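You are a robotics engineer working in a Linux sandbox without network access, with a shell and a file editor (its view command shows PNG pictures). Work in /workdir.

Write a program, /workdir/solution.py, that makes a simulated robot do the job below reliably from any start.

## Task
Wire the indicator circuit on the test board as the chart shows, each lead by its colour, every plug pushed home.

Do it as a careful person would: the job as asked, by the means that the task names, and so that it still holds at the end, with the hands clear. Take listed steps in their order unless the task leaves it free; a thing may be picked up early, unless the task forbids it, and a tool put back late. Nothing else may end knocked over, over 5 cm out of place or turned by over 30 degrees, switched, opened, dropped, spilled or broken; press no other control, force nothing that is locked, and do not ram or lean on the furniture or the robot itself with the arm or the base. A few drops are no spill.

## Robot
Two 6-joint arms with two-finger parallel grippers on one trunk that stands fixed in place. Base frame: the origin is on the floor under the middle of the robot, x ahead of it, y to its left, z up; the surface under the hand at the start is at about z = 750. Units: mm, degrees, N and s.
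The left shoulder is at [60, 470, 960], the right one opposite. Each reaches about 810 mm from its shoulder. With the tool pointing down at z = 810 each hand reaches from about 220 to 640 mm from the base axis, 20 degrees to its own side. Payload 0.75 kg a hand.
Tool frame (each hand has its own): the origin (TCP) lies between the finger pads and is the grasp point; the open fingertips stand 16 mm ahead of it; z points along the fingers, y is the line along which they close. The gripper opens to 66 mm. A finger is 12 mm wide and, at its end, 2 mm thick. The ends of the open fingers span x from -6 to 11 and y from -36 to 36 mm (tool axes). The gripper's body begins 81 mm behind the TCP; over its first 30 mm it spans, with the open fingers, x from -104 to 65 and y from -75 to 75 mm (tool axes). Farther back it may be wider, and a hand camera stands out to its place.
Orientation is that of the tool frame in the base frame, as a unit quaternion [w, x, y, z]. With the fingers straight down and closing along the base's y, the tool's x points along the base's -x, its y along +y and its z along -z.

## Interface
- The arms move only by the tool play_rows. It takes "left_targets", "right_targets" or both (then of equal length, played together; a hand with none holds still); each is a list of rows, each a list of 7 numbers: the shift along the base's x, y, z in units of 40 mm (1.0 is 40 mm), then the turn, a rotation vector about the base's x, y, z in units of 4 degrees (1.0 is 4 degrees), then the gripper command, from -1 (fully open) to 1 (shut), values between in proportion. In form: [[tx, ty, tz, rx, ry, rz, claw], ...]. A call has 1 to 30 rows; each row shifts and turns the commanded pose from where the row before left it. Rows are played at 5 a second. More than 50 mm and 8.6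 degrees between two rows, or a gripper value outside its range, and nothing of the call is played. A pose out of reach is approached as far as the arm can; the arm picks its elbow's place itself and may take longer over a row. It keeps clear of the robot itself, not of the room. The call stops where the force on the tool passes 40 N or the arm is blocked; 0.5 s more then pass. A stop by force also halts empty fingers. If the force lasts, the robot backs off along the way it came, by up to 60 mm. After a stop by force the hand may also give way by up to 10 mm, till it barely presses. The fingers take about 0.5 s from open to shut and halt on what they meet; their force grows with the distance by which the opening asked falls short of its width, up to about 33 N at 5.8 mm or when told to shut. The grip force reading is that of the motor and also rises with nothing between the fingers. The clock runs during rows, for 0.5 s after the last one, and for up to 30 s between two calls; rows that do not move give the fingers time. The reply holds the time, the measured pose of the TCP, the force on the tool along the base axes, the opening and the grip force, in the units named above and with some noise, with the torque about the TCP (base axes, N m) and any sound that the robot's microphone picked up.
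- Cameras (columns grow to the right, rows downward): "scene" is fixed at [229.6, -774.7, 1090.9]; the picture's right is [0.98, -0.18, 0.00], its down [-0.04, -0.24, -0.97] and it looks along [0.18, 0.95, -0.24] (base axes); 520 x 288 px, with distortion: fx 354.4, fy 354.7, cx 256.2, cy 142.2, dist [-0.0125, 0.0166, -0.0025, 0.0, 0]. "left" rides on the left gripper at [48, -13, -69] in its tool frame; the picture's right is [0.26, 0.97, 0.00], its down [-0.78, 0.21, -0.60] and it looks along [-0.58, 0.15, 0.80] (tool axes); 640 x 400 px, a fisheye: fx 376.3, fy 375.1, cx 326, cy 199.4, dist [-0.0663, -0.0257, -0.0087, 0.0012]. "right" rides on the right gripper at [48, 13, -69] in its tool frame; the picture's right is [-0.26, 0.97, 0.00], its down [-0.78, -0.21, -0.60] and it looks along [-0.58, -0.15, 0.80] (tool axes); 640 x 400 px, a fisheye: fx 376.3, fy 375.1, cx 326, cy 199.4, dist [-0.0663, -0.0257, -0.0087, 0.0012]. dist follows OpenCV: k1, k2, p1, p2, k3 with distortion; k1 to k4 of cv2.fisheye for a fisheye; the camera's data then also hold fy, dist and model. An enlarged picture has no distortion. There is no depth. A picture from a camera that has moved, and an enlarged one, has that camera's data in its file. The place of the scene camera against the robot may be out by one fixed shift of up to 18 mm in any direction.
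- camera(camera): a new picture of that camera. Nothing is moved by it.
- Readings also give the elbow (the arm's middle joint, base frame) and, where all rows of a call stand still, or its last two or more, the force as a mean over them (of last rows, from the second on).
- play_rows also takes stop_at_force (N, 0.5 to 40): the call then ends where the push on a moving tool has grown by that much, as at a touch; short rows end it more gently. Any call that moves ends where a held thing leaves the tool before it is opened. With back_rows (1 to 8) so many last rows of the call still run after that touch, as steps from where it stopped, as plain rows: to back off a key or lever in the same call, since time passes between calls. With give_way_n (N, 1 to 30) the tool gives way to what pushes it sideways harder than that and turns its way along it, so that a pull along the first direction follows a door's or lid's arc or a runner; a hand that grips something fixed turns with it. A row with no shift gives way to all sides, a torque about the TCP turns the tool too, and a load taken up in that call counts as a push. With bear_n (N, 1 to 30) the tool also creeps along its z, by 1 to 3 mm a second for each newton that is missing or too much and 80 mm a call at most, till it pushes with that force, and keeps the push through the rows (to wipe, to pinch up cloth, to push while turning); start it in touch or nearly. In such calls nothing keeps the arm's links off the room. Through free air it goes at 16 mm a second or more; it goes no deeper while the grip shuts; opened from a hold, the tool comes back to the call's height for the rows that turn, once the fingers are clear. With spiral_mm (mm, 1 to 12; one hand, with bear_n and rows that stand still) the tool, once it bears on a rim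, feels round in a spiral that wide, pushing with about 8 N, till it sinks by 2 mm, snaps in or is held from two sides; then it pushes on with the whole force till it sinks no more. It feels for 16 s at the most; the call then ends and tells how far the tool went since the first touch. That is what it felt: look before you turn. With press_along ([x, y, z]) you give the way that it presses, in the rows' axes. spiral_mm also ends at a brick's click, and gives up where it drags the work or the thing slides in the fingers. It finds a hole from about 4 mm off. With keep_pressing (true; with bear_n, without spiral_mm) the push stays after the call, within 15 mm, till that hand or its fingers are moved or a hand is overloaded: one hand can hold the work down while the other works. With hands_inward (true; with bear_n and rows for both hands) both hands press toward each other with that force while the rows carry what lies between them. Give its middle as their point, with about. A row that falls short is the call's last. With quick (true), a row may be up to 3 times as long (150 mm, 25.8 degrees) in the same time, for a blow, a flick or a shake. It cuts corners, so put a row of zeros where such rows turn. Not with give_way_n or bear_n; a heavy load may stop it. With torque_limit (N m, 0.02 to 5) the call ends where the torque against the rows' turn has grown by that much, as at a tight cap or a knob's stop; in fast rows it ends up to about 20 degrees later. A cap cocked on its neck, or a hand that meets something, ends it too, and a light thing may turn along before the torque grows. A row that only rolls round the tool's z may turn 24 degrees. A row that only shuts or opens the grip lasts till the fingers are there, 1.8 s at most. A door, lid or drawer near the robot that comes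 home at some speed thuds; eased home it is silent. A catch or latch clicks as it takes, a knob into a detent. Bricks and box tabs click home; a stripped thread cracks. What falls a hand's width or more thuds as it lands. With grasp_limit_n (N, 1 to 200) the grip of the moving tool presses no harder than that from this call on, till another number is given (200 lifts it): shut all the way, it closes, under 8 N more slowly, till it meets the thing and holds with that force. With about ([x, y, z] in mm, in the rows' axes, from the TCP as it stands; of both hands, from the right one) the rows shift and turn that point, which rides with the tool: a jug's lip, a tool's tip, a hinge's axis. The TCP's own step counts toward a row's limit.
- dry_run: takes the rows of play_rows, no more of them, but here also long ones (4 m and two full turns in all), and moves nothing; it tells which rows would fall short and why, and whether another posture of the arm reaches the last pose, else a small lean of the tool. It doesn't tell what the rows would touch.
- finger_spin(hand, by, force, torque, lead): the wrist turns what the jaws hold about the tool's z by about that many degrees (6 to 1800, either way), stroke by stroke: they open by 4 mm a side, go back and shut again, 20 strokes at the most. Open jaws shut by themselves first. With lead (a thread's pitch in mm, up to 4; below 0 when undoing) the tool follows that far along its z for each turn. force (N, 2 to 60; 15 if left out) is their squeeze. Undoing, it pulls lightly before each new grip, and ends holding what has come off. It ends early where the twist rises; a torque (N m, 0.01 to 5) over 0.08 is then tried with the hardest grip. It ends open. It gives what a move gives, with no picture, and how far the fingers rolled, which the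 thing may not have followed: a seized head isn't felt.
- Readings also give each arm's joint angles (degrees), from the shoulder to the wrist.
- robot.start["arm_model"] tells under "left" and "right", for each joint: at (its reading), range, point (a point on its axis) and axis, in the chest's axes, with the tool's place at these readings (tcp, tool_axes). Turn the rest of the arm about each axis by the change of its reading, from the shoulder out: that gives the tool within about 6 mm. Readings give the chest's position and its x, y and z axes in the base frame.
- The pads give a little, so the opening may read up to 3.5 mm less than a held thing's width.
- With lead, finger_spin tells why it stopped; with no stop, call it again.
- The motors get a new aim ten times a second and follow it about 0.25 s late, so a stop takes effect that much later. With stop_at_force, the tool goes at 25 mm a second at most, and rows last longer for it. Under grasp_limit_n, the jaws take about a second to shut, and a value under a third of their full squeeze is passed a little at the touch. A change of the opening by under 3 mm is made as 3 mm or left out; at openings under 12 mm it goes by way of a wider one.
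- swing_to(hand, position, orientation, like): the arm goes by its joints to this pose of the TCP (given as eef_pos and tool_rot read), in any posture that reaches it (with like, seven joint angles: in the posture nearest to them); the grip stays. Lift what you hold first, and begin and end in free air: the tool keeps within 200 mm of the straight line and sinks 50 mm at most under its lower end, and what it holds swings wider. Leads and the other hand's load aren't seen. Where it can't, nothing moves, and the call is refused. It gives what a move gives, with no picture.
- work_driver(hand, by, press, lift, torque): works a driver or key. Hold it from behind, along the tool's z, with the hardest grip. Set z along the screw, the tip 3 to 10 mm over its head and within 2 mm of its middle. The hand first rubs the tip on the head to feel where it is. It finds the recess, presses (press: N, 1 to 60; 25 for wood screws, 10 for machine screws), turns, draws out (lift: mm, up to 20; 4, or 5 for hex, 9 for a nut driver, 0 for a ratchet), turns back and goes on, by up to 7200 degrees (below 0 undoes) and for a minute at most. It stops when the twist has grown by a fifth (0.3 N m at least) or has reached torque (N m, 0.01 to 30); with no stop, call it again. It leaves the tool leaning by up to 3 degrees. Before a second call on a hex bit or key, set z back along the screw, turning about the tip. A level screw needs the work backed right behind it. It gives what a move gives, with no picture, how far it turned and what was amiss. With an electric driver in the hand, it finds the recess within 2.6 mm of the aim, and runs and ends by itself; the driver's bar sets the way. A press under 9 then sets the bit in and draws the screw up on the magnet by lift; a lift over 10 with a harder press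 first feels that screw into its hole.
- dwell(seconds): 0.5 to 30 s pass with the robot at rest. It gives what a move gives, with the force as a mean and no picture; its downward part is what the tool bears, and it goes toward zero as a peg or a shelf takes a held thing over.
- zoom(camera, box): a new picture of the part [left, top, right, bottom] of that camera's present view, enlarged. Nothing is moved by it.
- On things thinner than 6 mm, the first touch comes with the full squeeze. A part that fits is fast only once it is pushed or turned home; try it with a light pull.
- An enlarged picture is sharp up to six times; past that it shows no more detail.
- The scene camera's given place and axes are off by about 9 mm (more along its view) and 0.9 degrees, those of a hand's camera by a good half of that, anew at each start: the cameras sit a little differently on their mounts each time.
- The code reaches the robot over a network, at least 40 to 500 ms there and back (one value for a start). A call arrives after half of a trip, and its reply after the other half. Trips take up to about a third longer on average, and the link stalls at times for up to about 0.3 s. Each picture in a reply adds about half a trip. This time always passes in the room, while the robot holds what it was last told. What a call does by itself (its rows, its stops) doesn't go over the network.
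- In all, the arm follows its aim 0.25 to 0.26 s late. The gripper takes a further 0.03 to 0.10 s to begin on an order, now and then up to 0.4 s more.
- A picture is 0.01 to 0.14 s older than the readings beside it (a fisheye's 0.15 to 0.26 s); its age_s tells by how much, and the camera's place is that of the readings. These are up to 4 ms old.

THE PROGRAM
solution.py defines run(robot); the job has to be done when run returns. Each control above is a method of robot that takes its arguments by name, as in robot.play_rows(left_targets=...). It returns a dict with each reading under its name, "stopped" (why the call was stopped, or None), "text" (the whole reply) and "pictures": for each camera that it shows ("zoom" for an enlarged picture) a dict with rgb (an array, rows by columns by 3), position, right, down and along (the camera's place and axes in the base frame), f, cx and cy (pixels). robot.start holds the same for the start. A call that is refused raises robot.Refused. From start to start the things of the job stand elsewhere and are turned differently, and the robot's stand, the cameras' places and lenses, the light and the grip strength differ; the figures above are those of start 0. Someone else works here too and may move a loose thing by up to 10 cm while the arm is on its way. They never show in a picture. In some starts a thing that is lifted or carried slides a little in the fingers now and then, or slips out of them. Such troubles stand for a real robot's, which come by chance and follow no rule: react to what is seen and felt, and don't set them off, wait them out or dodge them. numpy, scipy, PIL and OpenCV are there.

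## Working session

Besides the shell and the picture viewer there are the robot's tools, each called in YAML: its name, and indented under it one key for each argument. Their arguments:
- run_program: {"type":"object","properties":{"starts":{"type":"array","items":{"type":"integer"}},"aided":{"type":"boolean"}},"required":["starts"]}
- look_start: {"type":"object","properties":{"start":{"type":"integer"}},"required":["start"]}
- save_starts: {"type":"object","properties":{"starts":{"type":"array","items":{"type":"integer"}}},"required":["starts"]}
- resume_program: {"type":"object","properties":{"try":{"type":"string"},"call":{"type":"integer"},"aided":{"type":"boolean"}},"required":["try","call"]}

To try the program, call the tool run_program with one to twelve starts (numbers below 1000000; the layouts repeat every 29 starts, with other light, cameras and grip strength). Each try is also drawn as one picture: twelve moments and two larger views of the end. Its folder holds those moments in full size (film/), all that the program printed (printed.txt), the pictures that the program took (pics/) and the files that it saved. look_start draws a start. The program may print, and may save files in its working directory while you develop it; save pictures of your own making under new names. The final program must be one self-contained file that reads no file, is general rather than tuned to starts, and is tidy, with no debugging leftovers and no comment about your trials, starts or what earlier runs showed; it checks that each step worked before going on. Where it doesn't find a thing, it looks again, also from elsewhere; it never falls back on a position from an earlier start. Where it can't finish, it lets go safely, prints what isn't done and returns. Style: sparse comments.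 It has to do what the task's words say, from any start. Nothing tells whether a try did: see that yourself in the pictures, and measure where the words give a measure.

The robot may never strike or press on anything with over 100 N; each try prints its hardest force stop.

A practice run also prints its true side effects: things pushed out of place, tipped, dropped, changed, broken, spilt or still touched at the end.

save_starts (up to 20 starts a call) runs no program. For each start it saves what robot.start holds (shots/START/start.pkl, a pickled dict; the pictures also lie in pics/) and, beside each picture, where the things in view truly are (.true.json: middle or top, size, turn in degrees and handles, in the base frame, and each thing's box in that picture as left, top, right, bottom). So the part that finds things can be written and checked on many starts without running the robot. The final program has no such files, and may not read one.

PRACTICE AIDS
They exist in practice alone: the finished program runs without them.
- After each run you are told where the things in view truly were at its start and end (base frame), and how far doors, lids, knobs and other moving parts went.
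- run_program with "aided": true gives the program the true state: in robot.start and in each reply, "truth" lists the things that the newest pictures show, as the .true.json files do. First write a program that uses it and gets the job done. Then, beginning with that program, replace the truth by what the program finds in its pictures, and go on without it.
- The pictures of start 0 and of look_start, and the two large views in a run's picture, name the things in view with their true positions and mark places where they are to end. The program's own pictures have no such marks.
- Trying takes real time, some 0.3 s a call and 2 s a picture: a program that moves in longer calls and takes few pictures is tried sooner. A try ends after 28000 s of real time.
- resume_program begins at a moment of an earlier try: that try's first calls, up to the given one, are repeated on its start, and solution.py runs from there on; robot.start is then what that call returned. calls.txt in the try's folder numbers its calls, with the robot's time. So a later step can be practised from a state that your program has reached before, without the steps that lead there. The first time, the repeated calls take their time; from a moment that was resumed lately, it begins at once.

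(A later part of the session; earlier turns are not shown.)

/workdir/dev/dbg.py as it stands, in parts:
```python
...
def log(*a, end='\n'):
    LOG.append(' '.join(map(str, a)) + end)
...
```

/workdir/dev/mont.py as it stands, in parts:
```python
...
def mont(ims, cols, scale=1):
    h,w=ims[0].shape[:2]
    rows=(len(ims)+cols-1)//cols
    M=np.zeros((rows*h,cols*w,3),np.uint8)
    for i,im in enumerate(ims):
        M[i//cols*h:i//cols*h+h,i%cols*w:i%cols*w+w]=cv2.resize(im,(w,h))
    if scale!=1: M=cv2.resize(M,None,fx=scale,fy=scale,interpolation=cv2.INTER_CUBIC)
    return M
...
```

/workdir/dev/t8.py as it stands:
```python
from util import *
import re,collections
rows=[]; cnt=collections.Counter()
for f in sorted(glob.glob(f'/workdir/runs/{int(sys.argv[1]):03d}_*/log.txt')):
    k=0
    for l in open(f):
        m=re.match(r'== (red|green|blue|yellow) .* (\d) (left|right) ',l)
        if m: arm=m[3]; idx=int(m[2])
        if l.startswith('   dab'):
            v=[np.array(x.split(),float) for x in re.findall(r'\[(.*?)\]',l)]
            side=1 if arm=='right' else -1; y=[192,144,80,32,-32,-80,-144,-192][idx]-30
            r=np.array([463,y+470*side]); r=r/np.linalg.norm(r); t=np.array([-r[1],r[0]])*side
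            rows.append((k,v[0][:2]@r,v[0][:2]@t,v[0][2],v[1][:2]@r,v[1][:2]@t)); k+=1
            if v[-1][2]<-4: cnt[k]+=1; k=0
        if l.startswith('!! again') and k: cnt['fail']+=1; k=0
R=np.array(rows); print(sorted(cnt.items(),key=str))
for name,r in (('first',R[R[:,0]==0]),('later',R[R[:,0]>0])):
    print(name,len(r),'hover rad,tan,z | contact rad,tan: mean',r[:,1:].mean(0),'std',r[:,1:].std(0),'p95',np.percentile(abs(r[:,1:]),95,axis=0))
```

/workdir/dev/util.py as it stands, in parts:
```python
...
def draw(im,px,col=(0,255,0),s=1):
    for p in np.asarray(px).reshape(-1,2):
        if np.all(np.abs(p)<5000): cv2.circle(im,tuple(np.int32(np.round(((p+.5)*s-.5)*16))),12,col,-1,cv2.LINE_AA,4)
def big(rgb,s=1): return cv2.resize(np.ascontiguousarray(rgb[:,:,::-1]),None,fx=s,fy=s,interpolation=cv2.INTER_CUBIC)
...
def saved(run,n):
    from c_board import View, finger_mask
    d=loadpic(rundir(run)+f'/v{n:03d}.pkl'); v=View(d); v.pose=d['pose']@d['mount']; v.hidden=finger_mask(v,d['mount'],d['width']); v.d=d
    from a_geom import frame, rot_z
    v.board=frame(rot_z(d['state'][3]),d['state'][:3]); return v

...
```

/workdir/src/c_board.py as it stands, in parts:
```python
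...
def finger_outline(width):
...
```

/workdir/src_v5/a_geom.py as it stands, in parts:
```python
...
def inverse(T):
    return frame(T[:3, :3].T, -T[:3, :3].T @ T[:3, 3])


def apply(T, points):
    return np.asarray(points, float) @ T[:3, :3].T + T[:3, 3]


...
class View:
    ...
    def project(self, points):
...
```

run_program:
  starts: [18,30,31,33,34,36,37,39,43,44,45,51]
  aided: true

```text
start 18: the program ran to its end; ended at 1009 s after 614 calls; force stops 0; side effects: none; picture: runs/043_start18/film.png
truly, at the start (base frame, mm): red lead middle [398.0, -72.0, 753.0]; red plug middle [383.0, 107.0, 756.0], turned 7.0 degrees; red plug middle [383.0, -250.0, 756.0], turned -7.0 degrees; yellow lead middle [283.0, -20.0, 753.0]; yellow plug middle [280.0, 159.0, 756.0], turned 5.0 degrees; yellow plug middle [281.0, -199.0, 756.0], turned -5.0 degrees; blue lead middle [418.0, 15.0, 753.0]; blue plug middle [355.0, 181.0, 756.0], turned 20.0 degrees; blue plug middle [431.0, -168.0, 756.0], turned 5.0 degrees; green lead middle [319.0, -95.0, 753.0]; green plug middle [301.0, 83.0, 756.0], turned 11.0 degrees; green plug middle [307.0, -275.0, 756.0], turned -6.0 degrees
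truly, at the end (base frame, mm): red lead middle [531.0, 7.0, 884.0]; red plug middle [523.0, 112.0, 804.0], turned 34.0 degrees; red plug middle [523.0, -112.0, 804.0], turned 15.0 degrees; yellow lead middle [525.0, -212.0, 895.0]; yellow plug middle [523.0, -160.0, 804.0], turned 13.0 degrees; yellow plug middle [523.0, -224.0, 804.0], turned -58.0 degrees; blue lead middle [545.0, -129.0, 864.0]; blue plug middle [523.0, 0.0, 804.0], turned -1.0 degrees; blue plug middle [523.0, -272.0, 804.0], turned 19.0 degrees; green lead middle [518.0, 53.0, 844.0]; green plug middle [523.0, -48.0, 804.0], turned -44.0 degrees; green plug middle [523.0, 64.0, 804.0], turned 19.0 degrees
truly, parts that move: rear wheel turns from 0 (shut) to 360 (open) degrees: 0 at the start, 0 to 0 on the way, 0 at the end
seated 8 troubles 0 relays 0 lifts 0 rakes 0 regrips 3 calls 614

start 30: the program ran to its end; ended at 1194 s after 587 calls; force stops 0; side effects: none; picture: runs/043_start30/film.png
truly, at the start (base frame, mm): red lead middle [390.0, 57.0, 753.0]; red plug middle [377.0, 237.0, 756.0], turned 11.0 degrees; red plug middle [373.0, -121.0, 756.0], turned -8.0 degrees; yellow lead middle [343.0, 132.0, 753.0]; yellow plug middle [368.0, 311.0, 756.0], turned -5.0 degrees; yellow plug middle [290.0, -39.0, 756.0], turned -22.0 degrees; blue lead middle [441.0, -25.0, 753.0]; blue plug middle [416.0, 153.0, 756.0], turned 11.0 degrees; blue plug middle [436.0, -205.0, 756.0], turned -6.0 degrees; green lead middle [331.0, -25.0, 754.0]; green plug middle [301.0, 154.0, 756.0], turned 5.0 degrees; green plug middle [289.0, -204.0, 756.0], turned -3.0 degrees
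truly, at the end (base frame, mm): red lead middle [527.0, 107.0, 884.0]; red plug middle [523.0, 212.0, 804.0], turned 51.0 degrees; red plug middle [523.0, -12.0, 804.0], turned -4.0 degrees; yellow lead middle [513.0, -114.0, 893.0]; yellow plug middle [523.0, -60.0, 804.0], turned -22.0 degrees; yellow plug middle [523.0, -124.0, 804.0], turned -17.0 degrees; blue lead middle [530.0, -37.0, 868.0]; blue plug middle [523.0, 100.0, 804.0], turned -4.0 degrees; blue plug middle [523.0, -172.0, 804.0], turned -71.0 degrees; green lead middle [510.0, 156.0, 826.0]; green plug middle [523.0, 52.0, 804.0], turned -7.0 degrees; green plug middle [523.0, 164.0, 804.0], turned -1.0 degrees
seated 8 troubles 2 relays 1 lifts 0 rakes 0 regrips 0 calls 587

start 31: the program ran to its end; ended at 1033 s after 613 calls; force stops 0; side effects: none; picture: runs/043_start31/film.png
truly, at the start (base frame, mm): red lead middle [462.0, 187.0, 753.0]; red plug middle [481.0, 375.0, 756.0], turned -9.0 degrees; red plug middle [400.0, 26.0, 756.0], turned -20.0 degrees; yellow lead middle [276.0, 62.0, 753.0]; yellow plug middle [266.0, 242.0, 756.0], turned 6.0 degrees; yellow plug middle [257.0, -116.0, 756.0], turned -9.0 degrees; blue lead middle [398.0, 96.0, 753.0]; blue plug middle [379.0, 274.0, 756.0], turned 9.0 degrees; blue plug middle [387.0, -83.0, 756.0], turned -7.0 degrees; green lead middle [350.0, 131.0, 753.0]; green plug middle [335.0, 309.0, 756.0], turned 9.0 degrees; green plug middle [336.0, -49.0, 756.0], turned -7.0 degrees; rear wheel middle [646.0, 729.0, 1072.0], turned to 0.0 degrees (shut 0.0, open 360.0)
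truly, at the end (base frame, mm): red lead middle [540.0, 133.0, 882.0]; red plug middle [523.0, 262.0, 804.0], turned -14.0 degrees; red plug middle [523.0, 38.0, 804.0], turned -24.0 degrees; yellow lead middle [509.0, -44.0, 900.0]; yellow plug middle [523.0, -10.0, 804.0], turned -6.0 degrees; yellow plug middle [523.0, -74.0, 804.0], turned -143.0 degrees; blue lead middle [519.0, 14.0, 866.0]; blue plug middle [523.0, 150.0, 804.0], turned -6.0 degrees; blue plug middle [523.0, -122.0, 804.0], turned -131.0 degrees; green lead middle [524.0, 206.0, 850.0]; green plug middle [523.0, 102.0, 804.0], turned -3.0 degrees; green plug middle [523.0, 214.0, 804.0], turned -1.0 degrees
truly, parts that move: rear wheel turns from 0 (shut) to 360 (open) degrees: 0 at the start, 0 to 0 on the way, 0 at the end
seated 8 troubles 3 relays 1 lifts 0 rakes 0 regrips 3 calls 613

start 33: the program ran to its end; ended at 848 s after 536 calls; force stops 0; side effects: none; picture: runs/043_start33/film.png
truly, at the start (base frame, mm): red lead middle [401.0, -7.0, 753.0]; red plug middle [386.0, 172.0, 756.0], turned 9.0 degrees; red plug middle [386.0, -186.0, 756.0], turned -7.0 degrees; yellow lead middle [298.0, -75.0, 753.0]; yellow plug middle [288.0, 105.0, 756.0], turned 6.0 degrees; yellow plug middle [292.0, -253.0, 756.0], turned -5.0 degrees; blue lead middle [452.0, -73.0, 753.0]; blue plug middle [429.0, 106.0, 756.0], turned 10.0 degrees; blue plug middle [446.0, -252.0, 756.0], turned -6.0 degrees; green lead middle [323.0, 18.0, 753.0]; green plug middle [288.0, 193.0, 756.0], turned 16.0 degrees; green plug middle [329.0, -162.0, 756.0], turned 0.0 degrees
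truly, at the end (base frame, mm): red lead middle [513.0, 51.0, 883.0]; red plug middle [523.0, 162.0, 804.0], turned 87.0 degrees; red plug middle [523.0, -62.0, 804.0], turned 3.0 degrees; yellow lead middle [525.0, -169.0, 889.0]; yellow plug middle [523.0, -110.0, 804.0], turned 1.0 degrees; yellow plug middle [523.0, -174.0, 804.0], turned -23.0 degrees; blue lead middle [526.0, -85.0, 868.0]; blue plug middle [523.0, 50.0, 804.0], turned 104.0 degrees; blue plug middle [523.0, -222.0, 804.0], turned 4.0 degrees; green lead middle [512.0, 107.0, 836.0]; green plug middle [523.0, 2.0, 804.0], turned 15.0 degrees; green plug middle [523.0, 114.0, 804.0], turned 0.0 degrees
seated 8 troubles 0 relays 0 lifts 0 rakes 0 regrips 2 calls 536

start 34: the program ran to its end; ended at 1158 s after 657 calls; force stops 0; side effects: none; picture: runs/043_start34/film.png
truly, at the start (base frame, mm): red lead middle [454.0, 7.0, 754.0]; red plug middle [453.0, 190.0, 756.0], turned 2.0 degrees; red plug middle [456.0, -168.0, 756.0], turned 0.0 degrees; yellow lead middle [344.0, -8.0, 753.0]; yellow plug middle [374.0, 168.0, 756.0], turned -6.0 degrees; yellow plug middle [287.0, -178.0, 756.0], turned -20.0 degrees; blue lead middle [433.0, -79.0, 753.0]; blue plug middle [469.0, 95.0, 756.0], turned -4.0 degrees; blue plug middle [402.0, -256.0, 756.0], turned -17.0 degrees; green lead middle [342.0, -18.0, 754.0]; green plug middle [299.0, 160.0, 756.0], turned -177.0 degrees; green plug middle [357.0, -197.0, 756.0], turned -177.0 degrees
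truly, at the end (base frame, mm): red lead middle [511.0, 32.0, 829.0]; red plug middle [523.0, -62.0, 804.0], turned -31.0 degrees; red plug middle [523.0, 162.0, 804.0], turned 86.0 degrees; yellow lead middle [523.0, -122.0, 895.0]; yellow plug middle [523.0, -110.0, 804.0], turned 84.0 degrees; yellow plug middle [523.0, -174.0, 804.0], turned 10.0 degrees; blue lead middle [514.0, -93.0, 859.0]; blue plug middle [523.0, 50.0, 804.0], turned -14.0 degrees; blue plug middle [523.0, -222.0, 804.0], turned -122.0 degrees; green lead middle [498.0, 78.0, 828.0]; green plug middle [523.0, 114.0, 804.0], turned 138.0 degrees; green plug middle [523.0, 2.0, 804.0], turned 5.0 degrees
seated 8 troubles 1 relays 1 lifts 1 rakes 0 regrips 2 calls 657

start 36: the program ran to its end; ended at 1076 s after 628 calls; force stops 0; side effects: none; picture: runs/043_start36/film.png
truly, at the start (base frame, mm): red lead middle [447.0, 65.0, 753.0]; red plug middle [494.0, 240.0, 756.0], turned -9.0 degrees; red plug middle [396.0, -105.0, 756.0], turned -20.0 degrees; yellow lead middle [293.0, 42.0, 753.0]; yellow plug middle [282.0, 222.0, 756.0], turned 6.0 degrees; yellow plug middle [276.0, -136.0, 756.0], turned -9.0 degrees; blue lead middle [406.0, 50.0, 753.0]; blue plug middle [342.0, 218.0, 756.0], turned 24.0 degrees; blue plug middle [442.0, -126.0, 756.0], turned 7.0 degrees; green lead middle [364.0, -67.0, 753.0]; green plug middle [323.0, 107.0, 756.0], turned 16.0 degrees; green plug middle [382.0, -246.0, 756.0], turned 4.0 degrees
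truly, at the end (base frame, mm): red lead middle [532.0, 39.0, 878.0]; red plug middle [523.0, 162.0, 804.0], turned -2.0 degrees; red plug middle [523.0, -62.0, 804.0], turned -74.0 degrees; yellow lead middle [507.0, -121.0, 892.0]; yellow plug middle [523.0, -110.0, 804.0], turned 72.0 degrees; yellow plug middle [523.0, -174.0, 804.0], turned 19.0 degrees; blue lead middle [522.0, -86.0, 869.0]; blue plug middle [523.0, 50.0, 804.0], turned 100.0 degrees; blue plug middle [523.0, -222.0, 804.0], turned 3.0 degrees; green lead middle [470.0, 50.0, 848.0]; green plug middle [523.0, 2.0, 804.0], turned 107.0 degrees; green plug middle [523.0, 114.0, 804.0], turned 157.0 degrees
truly, parts that move: rear wheel turns from 0 (shut) to 360 (open) degrees: 0 at the start, 0 to 0 on the way, 0 at the end
seated 8 troubles 1 relays 0 lifts 1 rakes 0 regrips 4 calls 628

start 37: the program ran to its end; ended at 1377 s after 740 calls; force stops 0; side effects: none; picture: runs/043_start37/film.png
truly, at the start (base frame, mm): red lead middle [457.0, 19.0, 755.0]; red plug middle [472.0, 199.0, 756.0], turned 179.0 degrees; red plug middle [473.0, -159.0, 756.0], turned -176.0 degrees; yellow lead middle [317.0, 96.0, 753.0]; yellow plug middle [334.0, 275.0, 756.0], turned -3.0 degrees; yellow plug middle [271.0, -77.0, 756.0], turned -18.0 degrees; blue lead middle [421.0, -21.0, 753.0]; blue plug middle [387.0, 156.0, 756.0], turned 178.0 degrees; blue plug middle [440.0, -199.0, 756.0], turned -169.0 degrees; green lead middle [407.0, -48.0, 753.0]; green plug middle [457.0, 125.0, 756.0], turned -11.0 degrees; green plug middle [329.0, -210.0, 756.0], turned -27.0 degrees
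truly, at the end (base frame, mm): red lead middle [498.0, 50.0, 874.0]; red plug middle [523.0, -62.0, 804.0], turned -117.0 degrees; red plug middle [523.0, 162.0, 804.0], turned -53.0 degrees; yellow lead middle [495.0, -155.0, 845.0]; yellow plug middle [523.0, -110.0, 804.0], turned -27.0 degrees; yellow plug middle [523.0, -174.0, 804.0], turned -52.0 degrees; blue lead middle [526.0, -86.0, 870.0]; blue plug middle [523.0, 50.0, 804.0], turned -4.0 degrees; blue plug middle [523.0, -222.0, 804.0], turned -51.0 degrees; green lead middle [522.0, 37.0, 895.0]; green plug middle [523.0, 114.0, 804.0], turned -6.0 degrees; green plug middle [523.0, 2.0, 804.0], turned -53.0 degrees
truly, parts that move: rear wheel turns from 0 (shut) to 360 (open) degrees: 0 at the start, 0 to 0 on the way, 0 at the end
seated 8 troubles 1 relays 1 lifts 1 rakes 3 regrips 2 calls 740

start 39: the program ran to its end; ended at 1059 s after 576 calls; force stops 0; side effects: none; picture: runs/043_start39/film.png
truly, at the start (base frame, mm): red lead middle [435.0, 93.0, 753.0]; red plug middle [453.0, 272.0, 756.0], turned -1.0 degrees; red plug middle [389.0, -81.0, 756.0], turned -17.0 degrees; yellow lead middle [290.0, -12.0, 753.0]; yellow plug middle [285.0, 168.0, 756.0], turned 4.0 degrees; yellow plug middle [265.0, -189.0, 756.0], turned -11.0 degrees; blue lead middle [441.0, 105.0, 753.0]; blue plug middle [392.0, 279.0, 756.0], turned -174.0 degrees; blue plug middle [462.0, -72.0, 756.0], turned -171.0 degrees; green lead middle [362.0, -5.0, 753.0]; green plug middle [355.0, 174.0, 756.0], turned 7.0 degrees; green plug middle [340.0, -183.0, 756.0], turned -10.0 degrees
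truly, at the end (base frame, mm): red lead middle [523.0, 43.0, 884.0]; red plug middle [523.0, 162.0, 804.0], turned -18.0 degrees; red plug middle [523.0, -62.0, 804.0], turned -68.0 degrees; yellow lead middle [519.0, -166.0, 892.0]; yellow plug middle [523.0, -110.0, 804.0], turned 2.0 degrees; yellow plug middle [523.0, -174.0, 804.0], turned -21.0 degrees; blue lead middle [542.0, -80.0, 858.0]; blue plug middle [523.0, 50.0, 804.0], turned -18.0 degrees; blue plug middle [523.0, -222.0, 804.0], turned 69.0 degrees; green lead middle [485.0, 32.0, 880.0]; green plug middle [523.0, 114.0, 804.0], turned -149.0 degrees; green plug middle [523.0, 2.0, 804.0], turned 4.0 degrees
truly, parts that move: rear wheel turns from 0 (shut) to 360 (open) degrees: 0 at the start, 0 to 0 on the way, 0 at the end
seated 8 troubles 1 relays 0 lifts 0 rakes 1 regrips 3 calls 576

start 43: the program ran to its end; ended at 1011 s after 604 calls; force stops 0; side effects: none; picture: runs/043_start43/film.png
truly, at the start (base frame, mm): red lead middle [415.0, 145.0, 753.0]; red plug middle [404.0, 324.0, 756.0], turned 8.0 degrees; red plug middle [397.0, -34.0, 756.0], turned -9.0 degrees; yellow lead middle [293.0, 116.0, 753.0]; yellow plug middle [295.0, 295.0, 756.0], turned 2.0 degrees; yellow plug middle [263.0, -61.0, 756.0], turned -13.0 degrees; blue lead middle [450.0, 155.0, 753.0]; blue plug middle [450.0, 334.0, 756.0], turned 11.0 degrees; blue plug middle [455.0, -24.0, 756.0], turned -11.0 degrees; green lead middle [345.0, 43.0, 753.0]; green plug middle [331.0, 221.0, 756.0], turned 9.0 degrees; green plug middle [330.0, -137.0, 756.0], turned -7.0 degrees
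truly, at the end (base frame, mm): red lead middle [532.0, 157.0, 883.0]; red plug middle [523.0, 262.0, 804.0], turned 71.0 degrees; red plug middle [523.0, 38.0, 804.0], turned -4.0 degrees; yellow lead middle [496.0, -58.0, 890.0]; yellow plug middle [523.0, -10.0, 804.0], turned -5.0 degrees; yellow plug middle [523.0, -74.0, 804.0], turned -90.0 degrees; blue lead middle [527.0, 15.0, 859.0]; blue plug middle [523.0, 150.0, 804.0], turned -1.0 degrees; blue plug middle [523.0, -122.0, 804.0], turned -40.0 degrees; green lead middle [525.0, 178.0, 895.0]; green plug middle [523.0, 214.0, 804.0], turned 18.0 degrees; green plug middle [523.0, 102.0, 804.0], turned -1.0 degrees
seated 8 troubles 2 relays 0 lifts 0 rakes 0 regrips 5 calls 604

start 44: the program ran to its end; ended at 1230 s after 668 calls; force stops 0; side effects: none; picture: runs/043_start44/film.png
truly, at the start (base frame, mm): red lead middle [442.0, -54.0, 753.0]; red plug middle [474.0, 124.0, 756.0], turned -10.0 degrees; red plug middle [385.0, -223.0, 756.0], turned -21.0 degrees; yellow lead middle [283.0, -1.0, 753.0]; yellow plug middle [273.0, 178.0, 756.0], turned 6.0 degrees; yellow plug middle [264.0, -180.0, 756.0], turned -9.0 degrees; blue lead middle [421.0, 1.0, 754.0]; blue plug middle [413.0, 180.0, 756.0], turned 15.0 degrees; blue plug middle [466.0, -174.0, 756.0], turned 5.0 degrees; green lead middle [347.0, -45.0, 753.0]; green plug middle [340.0, 134.0, 756.0], turned 7.0 degrees; green plug middle [325.0, -223.0, 756.0], turned -10.0 degrees
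truly, at the end (base frame, mm): red lead middle [525.0, 37.0, 882.0]; red plug middle [523.0, 162.0, 804.0], turned -20.0 degrees; red plug middle [523.0, -62.0, 804.0], turned -77.0 degrees; yellow lead middle [518.0, -166.0, 893.0]; yellow plug middle [523.0, -110.0, 804.0], turned 2.0 degrees; yellow plug middle [523.0, -174.0, 804.0], turned -27.0 degrees; blue lead middle [537.0, -84.0, 862.0]; blue plug middle [523.0, 50.0, 804.0], turned -5.0 degrees; blue plug middle [523.0, -222.0, 804.0], turned -142.0 degrees; green lead middle [520.0, 72.0, 896.0]; green plug middle [523.0, 114.0, 804.0], turned 39.0 degrees; green plug middle [523.0, 2.0, 804.0], turned 6.0 degrees
truly, parts that move: rear wheel turns from 0 (shut) to 360 (open) degrees: 0 at the start, 0 to 0 on the way, 0 at the end
seated 8 troubles 1 relays 1 lifts 0 rakes 3 regrips 2 calls 668

start 45: the program ran to its end; ended at 1106 s after 607 calls; force stops 0; side effects: none; picture: runs/043_start45/film.png
truly, at the start (base frame, mm): red lead middle [400.0, 87.0, 754.0]; red plug middle [360.0, 263.0, 756.0], turned 12.0 degrees; red plug middle [409.0, -92.0, 756.0], turned 6.0 degrees; yellow lead middle [301.0, 4.0, 753.0]; yellow plug middle [289.0, 184.0, 756.0], turned 6.0 degrees; yellow plug middle [283.0, -174.0, 756.0], turned -9.0 degrees; blue lead middle [458.0, 20.0, 753.0]; blue plug middle [446.0, 199.0, 756.0], turned 6.0 degrees; blue plug middle [447.0, -159.0, 756.0], turned -7.0 degrees; green lead middle [381.0, 11.0, 753.0]; green plug middle [417.0, 187.0, 757.0], turned -169.0 degrees; green plug middle [322.0, -160.0, 756.0], turned -45.0 degrees
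truly, at the end (base frame, mm): red lead middle [545.0, 46.0, 856.0]; red plug middle [523.0, 162.0, 804.0], turned -21.0 degrees; red plug middle [523.0, -62.0, 804.0], turned -31.0 degrees; yellow lead middle [526.0, -161.0, 892.0]; yellow plug middle [523.0, -110.0, 804.0], turned -2.0 degrees; yellow plug middle [523.0, -174.0, 804.0], turned 0.0 degrees; blue lead middle [542.0, -84.0, 861.0]; blue plug middle [523.0, 50.0, 804.0], turned -2.0 degrees; blue plug middle [523.0, -222.0, 804.0], turned 19.0 degrees; green lead middle [529.0, 69.0, 896.0]; green plug middle [523.0, 114.0, 804.0], turned 13.0 degrees; green plug middle [523.0, 2.0, 804.0], turned 4.0 degrees
truly, parts that move: rear wheel turns from 0 (shut) to 360 (open) degrees: 0 at the start, 0 to 0 on the way, 0 at the end
seated 8 troubles 2 relays 0 lifts 1 rakes 0 regrips 2 calls 607

start 51: the program ran to its end; ended at 1308 s after 716 calls; force stops 0; side effects: none; picture: runs/043_start51/film.png
truly, at the start (base frame, mm): red lead middle [452.0, -29.0, 754.0]; red plug middle [512.0, 137.0, 756.0], turned -15.0 degrees; red plug middle [403.0, -204.0, 756.0], turned -27.0 degrees; yellow lead middle [337.0, -91.0, 753.0]; yellow plug middle [364.0, 87.0, 756.0], turned -6.0 degrees; yellow plug middle [281.0, -261.0, 756.0], turned -22.0 degrees; blue lead middle [460.0, -43.0, 753.0]; blue plug middle [470.0, 137.0, 756.0], turned 1.0 degrees; blue plug middle [467.0, -221.0, 756.0], turned -7.0 degrees; green lead middle [390.0, -19.0, 753.0]; green plug middle [407.0, 160.0, 756.0], turned -1.0 degrees; green plug middle [345.0, -193.0, 756.0], turned -17.0 degrees
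truly, at the end (base frame, mm): red lead middle [498.0, -39.0, 870.0]; red plug middle [523.0, -162.0, 804.0], turned 180.0 degrees; red plug middle [523.0, 62.0, 804.0], turned -10.0 degrees; yellow lead middle [498.0, -211.0, 859.0]; yellow plug middle [523.0, -274.0, 804.0], turned 104.0 degrees; yellow plug middle [523.0, -210.0, 804.0], turned -19.0 degrees; blue lead middle [515.0, -177.0, 849.0]; blue plug middle [523.0, -50.0, 804.0], turned 18.0 degrees; blue plug middle [523.0, -322.0, 804.0], turned 32.0 degrees; green lead middle [483.0, -17.0, 797.0]; green plug middle [523.0, 14.0, 804.0], turned -7.0 degrees; green plug middle [523.0, -98.0, 804.0], turned -145.0 degrees; rear wheel middle [646.0, 529.0, 1072.0], turned to 0.0 degrees (shut 0.0, open 360.0)
truly, parts that move: rear wheel turns from 0 (shut) to 360 (open) degrees: 0 at the start, 0 to 0 on the way, 0 at the end
seated 8 troubles 2 relays 0 lifts 2 rakes 1 regrips 1 calls 716
```

```bash
cd /workdir; cp -r src src_v6; for f in runs/043_*/log.txt; do grep -H -E '^!!' $f | sed -E 's/runs.043_//; s/.log.txt//' | cut -c1-140; done; python3 dev/t8.py 43; grep -h -E '^(mount|rough)' runs/043_*/log.txt | cut -c1-150 | head -40
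```

```text
start30:!! again 382
start30:!! green a green plug sits awkwardly in the fingers 387
start31:!! route right 46 [343. -20. 838.] [366.  46. 850.] 7
start31:!! route right 46 [364. -69. 851.] [337.  67. 850.] 17
start31:!! blue a blue plug is held too near its end 277
start34:!! red a red plug is held too near its end 455
start36:!! route left 23 [384. 401. 963.] [483. 216. 828.] 52
start37:!! red a red plug is held too near its end 609
start39:!! green a green plug is no longer where it was 396
start43:!! route right 46 [340. -16. 837.] [365.  49. 850.] 8
start43:!! route right 46 [364. -66. 851.] [335.  69. 850.] 18
start44:!! red a red plug is held too near its end 329
start45:!! route left 10 [373. 407. 968.] [442. 161. 826.] 62
start45:!! lost command [-0.2 -2.  -0.5  2.9 -1.  -2.4] [ 67.  55.  50.  19.  43. 147.] 204
start51:!! route left 46 [335. -56. 832.] [ 356. -118.  850.] 21
start51:!! yellow a yellow plug is no longer where it was 173
[(1, 81), (2, 5), (3, 1), (4, 4), (5, 2), (8, 1)]
first 94 hover rad,tan,z | contact rad,tan: mean [-0.08 -0.11  3.08 -0.02 -0.12] std [0.45 0.65 0.84 0.45 0.56] p95 [0.82 1.28 4.43 0.85 1.1 ]
later 34 hover rad,tan,z | contact rad,tan: mean [-0.2  -0.67  2.49  0.34 -0.24] std [0.56 0.62 0.9  0.48 0.81] p95 [1.13 1.63 3.73 0.85 1.7 ]
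rough right (np.True_, array([545., -69., 804.]))
mount right [ 4.  -0.1  1.3] [[0.41, 0.84], [0.32, 0.82]]
mount right [ 4.2 -0.1  2.2] [[0.81, 0.42], [0.55, 0.42], [0.87, 0.39], [0.58, 0.31]]
mount right [ 4.3 -0.1  2.1] [[0.74, 0.42], [0.63, 0.42], [0.76, 0.39], [0.68, 0.31], [0.73, 0.32], [0.66, 0.31]]
mount right [4.3 0.  1. ] [[0.5, 0.84], [0.39, 0.42], [0.5, 0.68], [0.47, 0.32], [0.51, 0.63], [0.42, 0.31], [0.41, 0.82], [0.39, 0.42]]
mount left [-1.5  7.3 -7.7] [[1.0, 0.97], [1.0, 0.93]]
mount left [-1.5  7.3 -7.6] [[1.0, 0.97], [1.0, 0.93], [0.97, 0.97], [1.0, 0.96]]
rough right (np.True_, array([525.,  15., 782.]))
mount right [ 5.6 -3.1 -1.2] [[0.95, 0.84], [0.98, 0.82]]
mount right [ 5.6 -3.  -1.3] [[0.95, 0.79], [0.98, 0.71], [1.0, 0.89], [1.0, 0.78]]
mount left [1.8 2.5 1.5] [[0.88, 1.0], [0.78, 1.0]]
mount left [1.8 2.5 1.4] [[0.88, 0.97], [0.79, 1.0], [0.95, 0.96], [0.68, 1.0]]
rough right (np.True_, array([527.,  63., 776.]))
mount right [ 2.9 -3.7 -6.6] [[0.95, 0.58], [0.92, 0.42]]
mount right [ 2.9 -3.6 -6.7] [[0.95, 0.53], [0.89, 0.42], [1.0, 0.55], [1.0, 0.4]]
mount right [ 2.9 -3.6 -6.6] [[0.95, 0.5], [0.89, 0.42], [1.0, 0.53], [1.0, 0.4], [1.0, 0.44], [1.0, 0.35]]
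mount right [ 2.9 -3.6 -6.6] [[0.95, 0.53], [0.92, 0.42], [1.0, 0.55], [1.0, 0.4], [1.0, 0.46], [1.0, 0.35], [1.0, 0.54], [0.96, 0.42]]
mount left [-3.9  2.7 -6. ] [[0.94, 0.63], [0.95, 0.6]]
mount left [-3.9  2.7 -6.1] [[0.94, 0.62], [0.95, 0.65], [0.93, 0.64], [0.68, 0.44]]
rough right (np.True_, array([526., -32., 797.]))
mount right [2.8 3.6 5.3] [[0.61, 0.88], [0.47, 0.83]]
mount right [2.8 3.6 5.3] [[0.55, 0.88], [0.45, 0.84], [0.61, 0.82], [0.53, 0.52]]
mount right [2.8 3.6 5.2] [[0.55, 0.91], [0.45, 0.84], [0.61, 0.82], [0.5, 0.54], [0.63, 0.71], [0.5, 0.67]]
mount right [2.8 3.6 5.3] [[0.53, 0.91], [0.45, 0.84], [0.63, 0.82], [0.5, 0.52], [0.67, 0.69], [0.55, 0.67], [0.57, 0.91], [0.44, 0.84]]
mount left [-0.   2.7 10.9] [[0.97, 0.48], [0.84, 0.55]]
mount left [-0.   2.7 10.9] [[0.87, 0.46], [0.84, 0.58], [0.97, 0.63], [0.69, 0.58]]
mount left [-0.1  2.7 11. ] [[0.92, 0.46], [0.84, 0.55], [0.97, 0.58], [0.66, 0.53], [0.67, 0.52], [0.66, 0.58]]
mount left [-0.1  2.7 11. ] [[0.92, 0.46], [0.84, 0.58], [0.91, 0.58], [0.66, 0.53], [0.69, 0.55], [0.66, 0.58], [0.9, 0.47], [0.82, 0.53]]
rough right (np.True_, array([518., -54., 768.]))
mount right [-5.2 -1.6  0.2] [[0.68, 0.96], [0.57, 0.84]]
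mount right [-5.3 -1.6  0.2] [[0.66, 0.96], [0.54, 0.86], [0.74, 0.92], [0.55, 0.67]]
mount right [-5.3 -1.6  0.1] [[0.63, 0.96], [0.57, 0.81], [0.63, 0.92], [0.55, 0.7], [0.64, 0.92], [0.5, 0.76]]
mount right [-5.3 -1.6  0.2] [[0.63, 0.96], [0.49, 0.89], [0.68, 0.92], [0.53, 0.73], [0.64, 0.92], [0.45, 0.79], [0.63, 0.99], [0.53, 0.91]]
mount left [ 1.7 -4.   2.8] [[0.75, 0.98], [0.63, 0.95]]
mount left [ 1.7 -4.   2.8] [[0.75, 0.98], [0.63, 0.98], [0.68, 0.95], [0.5, 1.0]]
rough right (np.True_, array([540., -53., 793.]))
mount right [-0.9  0.3 -5.1] [[0.86, 0.97], [0.92, 0.93]]
mount right [-0.9  0.3 -5.1] [[0.86, 0.97], [0.92, 0.93], [1.0, 0.94], [1.0, 0.67]]
mount left [-0.9  2.5  1.6] [[0.97, 0.66], [0.82, 0.63]]
mount left [-0.9  2.5  1.6] [[0.97, 0.68], [0.82, 0.63], [1.0, 0.71], [0.75, 0.66]]
```

```bash
cd /workdir; cat > dev/rg.sh <<'E'
#!/bin/bash
for f in /workdir/runs/$(printf %03d $1)_*/log.txt; do grep -E '^(held|== regrip|!!)' $f | awk -v s=$(basename $(dirname $f)) '/^!!/{if(pend){print s "  " last " => " $0; pend=0}; next} /^held/{ if (pend) {print s "  " last " -> " $0; pend=0} ; last=$0; next} /^== regrip/{pend=1}' | cut -c5-130; done
E
chmod +x dev/rg.sh; dev/rg.sh 43; cat runs/043_start30/printed.txt | tail -5
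```

```text
start18  held 29 10.6 [-1.8 -6.9 36.4] 0.89 83 -> held 31 10.9 [-3.7 -3.9 42.4] 0.98 104
start18  held 45 10.9 [-1.8 -4.5 36.6] 0.98 152 -> held 47 10.9 [-2.  -3.9 38.3] 0.96 172
start18  held 74 10.9 [-3.3 -3.4 17.7] 0.81 267 -> held 76 10.9 [-3.9 -1.3 30.5] 0.9 292
start31  held 68 11.0 [-3.1 -2.1 21. ] 0.73 234 -> held 70 11.0 [-3.2 -1.8 26.5] 0.95 254
start31  held 70 11.0 [-3.2 -1.8 26.5] 0.95 254 -> held 72 10.8 [-12.5  -5.   33.7] 0.98 277
start31  held 78 10.8 [-2.  -2.7 23.1] 0.74 322 -> held 80 10.8 [-2.2 -2.3 30.4] 0.94 343
start33  held 45 11.1 [-0.8 -6.7 36.3] 0.92 140 -> held 47 11.1 [-1.1 -3.1 42.2] 0.97 163
start33  held 89 11.1 [-0.4 -5.6 35.9] 0.99 313 -> held 91 11.1 [-1.2 -4.1 42.3] 0.99 336
start34  held 149 11.1 [-1.7 -0.1 22.7] 0.65 552 -> held 151 11.1 [-2.2 -1.8 29. ] 0.8 572
start34  held 151 11.1 [-2.2 -1.8 29. ] 0.8 572 -> held 153 11.1 [-1.2 -0.9 42.5] 0.94 593
start36  held 25 11.1 [-1.  -1.6 20.3] 0.63 74 -> held 27 11.1 [-1.3 -1.4 31. ] 0.97 94
start36  held 56 11.1 [-2.6 -4.6 36. ] 1.0 190 -> held 58 11.1 [-2.  -1.6 38.8] 0.71 211
start36  held 72 11.1 [-2.2 -6.8 19.7] 0.99 255 -> held 74 11.1 [-3.1 -3.1 36.6] 1.0 279
start36  held 145 11.1 [-1.8 -6.8 32.8] 0.81 545 -> held 147 11.1 [-2.7 -3.7 41.3] 0.96 571
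start37  held 99 11.0 [-1.6 -3.1 19.3] 0.81 373 -> held 101 11.0 [-2.  -1.9 29.6] 0.89 394
start37  held 173 11.0 [-0.8 -3.  28.1] 0.91 666 -> held 175 11.0 [-0.9 -1.6 34.8] 0.87 688
start39  held 45 11.2 [-3.4 -1.7 14.9] 0.97 156 -> held 47 11.2 [-4.1 -0.8 28.1] 0.95 176
start39  held 47 11.2 [-4.1 -0.8 28.1] 0.95 176 -> held 49 10.8 [-2.2 -3.  36.1] 0.99 198
start39  held 76 11.2 [ 1.5 -6.  32.4] 0.95 288 -> held 78 11.2 [ 0.9 -3.6 38.2] 0.97 310
start43  held 42 10.8 [-0.9  2.2 13.7] 0.76 159 -> held 44 10.8 [-0.8  4.  27.8] 0.97 178
start43  held 44 10.8 [-0.8  4.  27.8] 0.97 178 -> held 46 11.1 [-2.9 -2.8 35.9] 0.93 197
start43  held 86 11.1 [ 1.  -7.7 25.3] 0.8 345 -> held 88 11.1 [-0.3 -5.6 41.3] 0.81 362
start43  held 88 11.1 [-0.3 -5.6 41.3] 0.81 362 -> held 90 11.1 [ 1.5 -2.5 36.6] 0.96 386
start43  held 131 11.1 [-7.9 -0.8 28.9] 0.6 528 -> held 133 11.1 [-8.5 -2.6 30.1] 0.9 547
start44  held 78 10.9 [-4.2 -3.2 19.6] 0.95 286 -> held 80 10.9 [-4.6 -2.  28.4] 0.99 308
start44  held 80 10.9 [-4.6 -2.  28.4] 0.99 308 -> held 82 10.9 [-9.2 -0.7 39.1] 0.71 329
start45  held 58 11.0 [-1.9 -5.6 35.6] 0.95 202 => !! lost command [-0.2 -2.  -0.5  2.9 -1.  -2.4] [ 67.  55.  50.  19.  43. 1
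start45  held 139 10.8 [-1.1 -2.5 21.1] 0.59 535 -> held 141 11.0 [-1.4 -1.6 30.1] 0.85 555
start51  held 141 11.0 [-2.6 -2.  15.8] 0.87 481 -> held 143 11.0 [-3.1 -0.7 31.2] 0.88 501
seated 8 troubles 2 relays 1 lifts 0 rakes 0 regrips 0 calls 587
```

View /workdir/runs/043_start51/film.png

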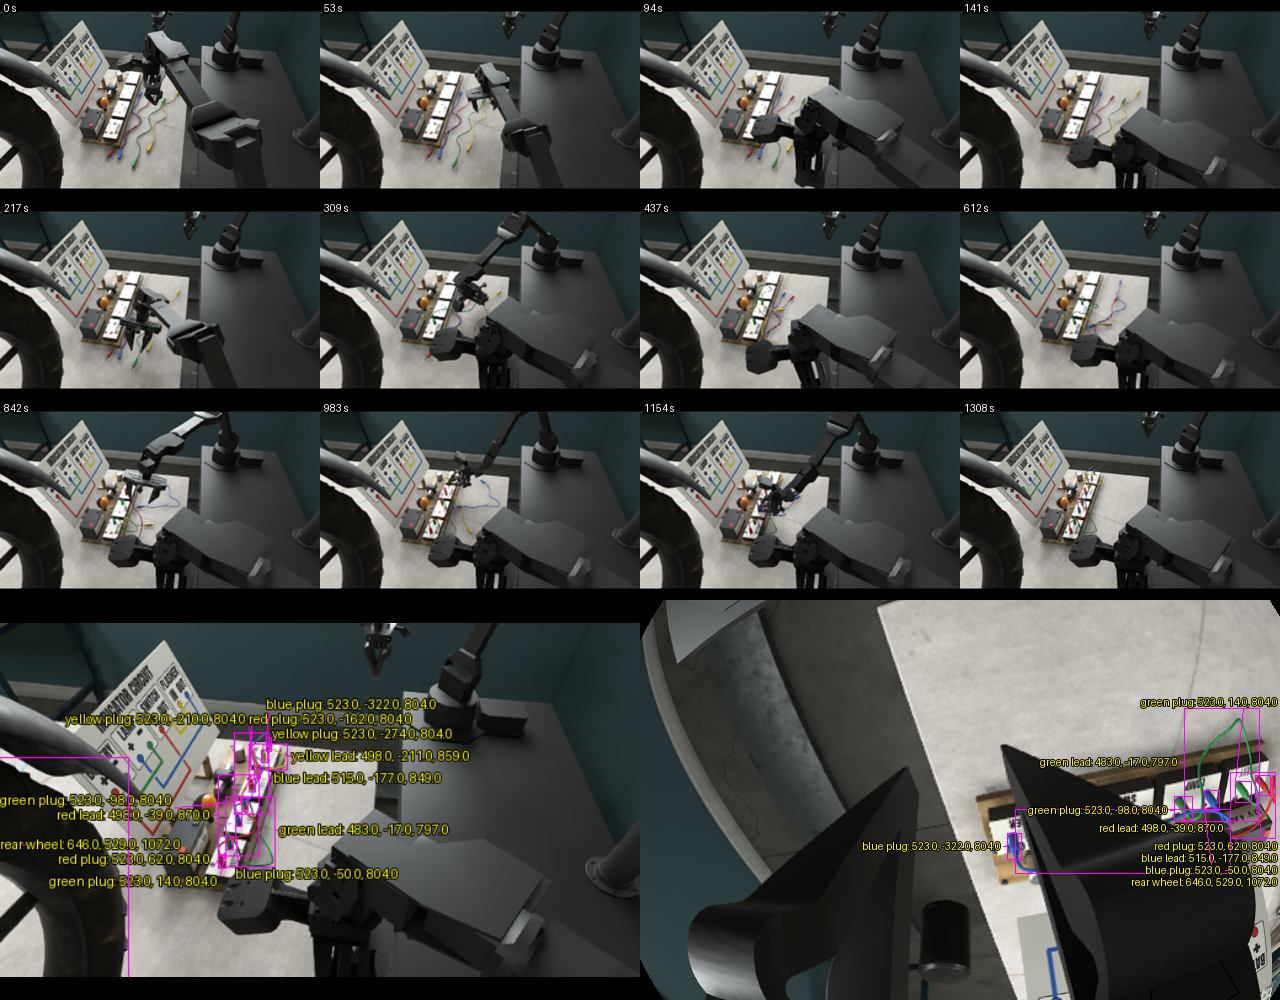

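```bash
cd /workdir/dev; cat > t_m4.py <<'E'
from util import *
from c_board import *
ims=[]
for run,arm,ns in (('43/18','right',(1,2,4)),('43/31','right',(1,2,4)),('43/33','left',(10,11,13))):
    mount=next(saved(run,n).d['mount'] for n in range(22,90) if saved(run,n).d['arm']==arm)
    for n in ns:
        v=saved(run,n); d=v.d
        im=big(v.rgb)
        draw(im,v.project(apply(inverse(mount),finger_outline(d['width'])[0]))); ims.append(im[60:380]); print(run,n,d['arm'],d['width'])
cv2.imwrite('/workdir/view/a.png',mont(ims,3))
E
python3 t_m4.py
```

```text
43/18 1 right 40.0
43/18 2 right 65.9
43/18 4 right 65.9
43/31 1 right 40.0
43/31 2 right 66.0
43/31 4 right 66.0
43/33 10 left 39.9
43/33 11 left 66.0
43/33 13 left 66.0
```

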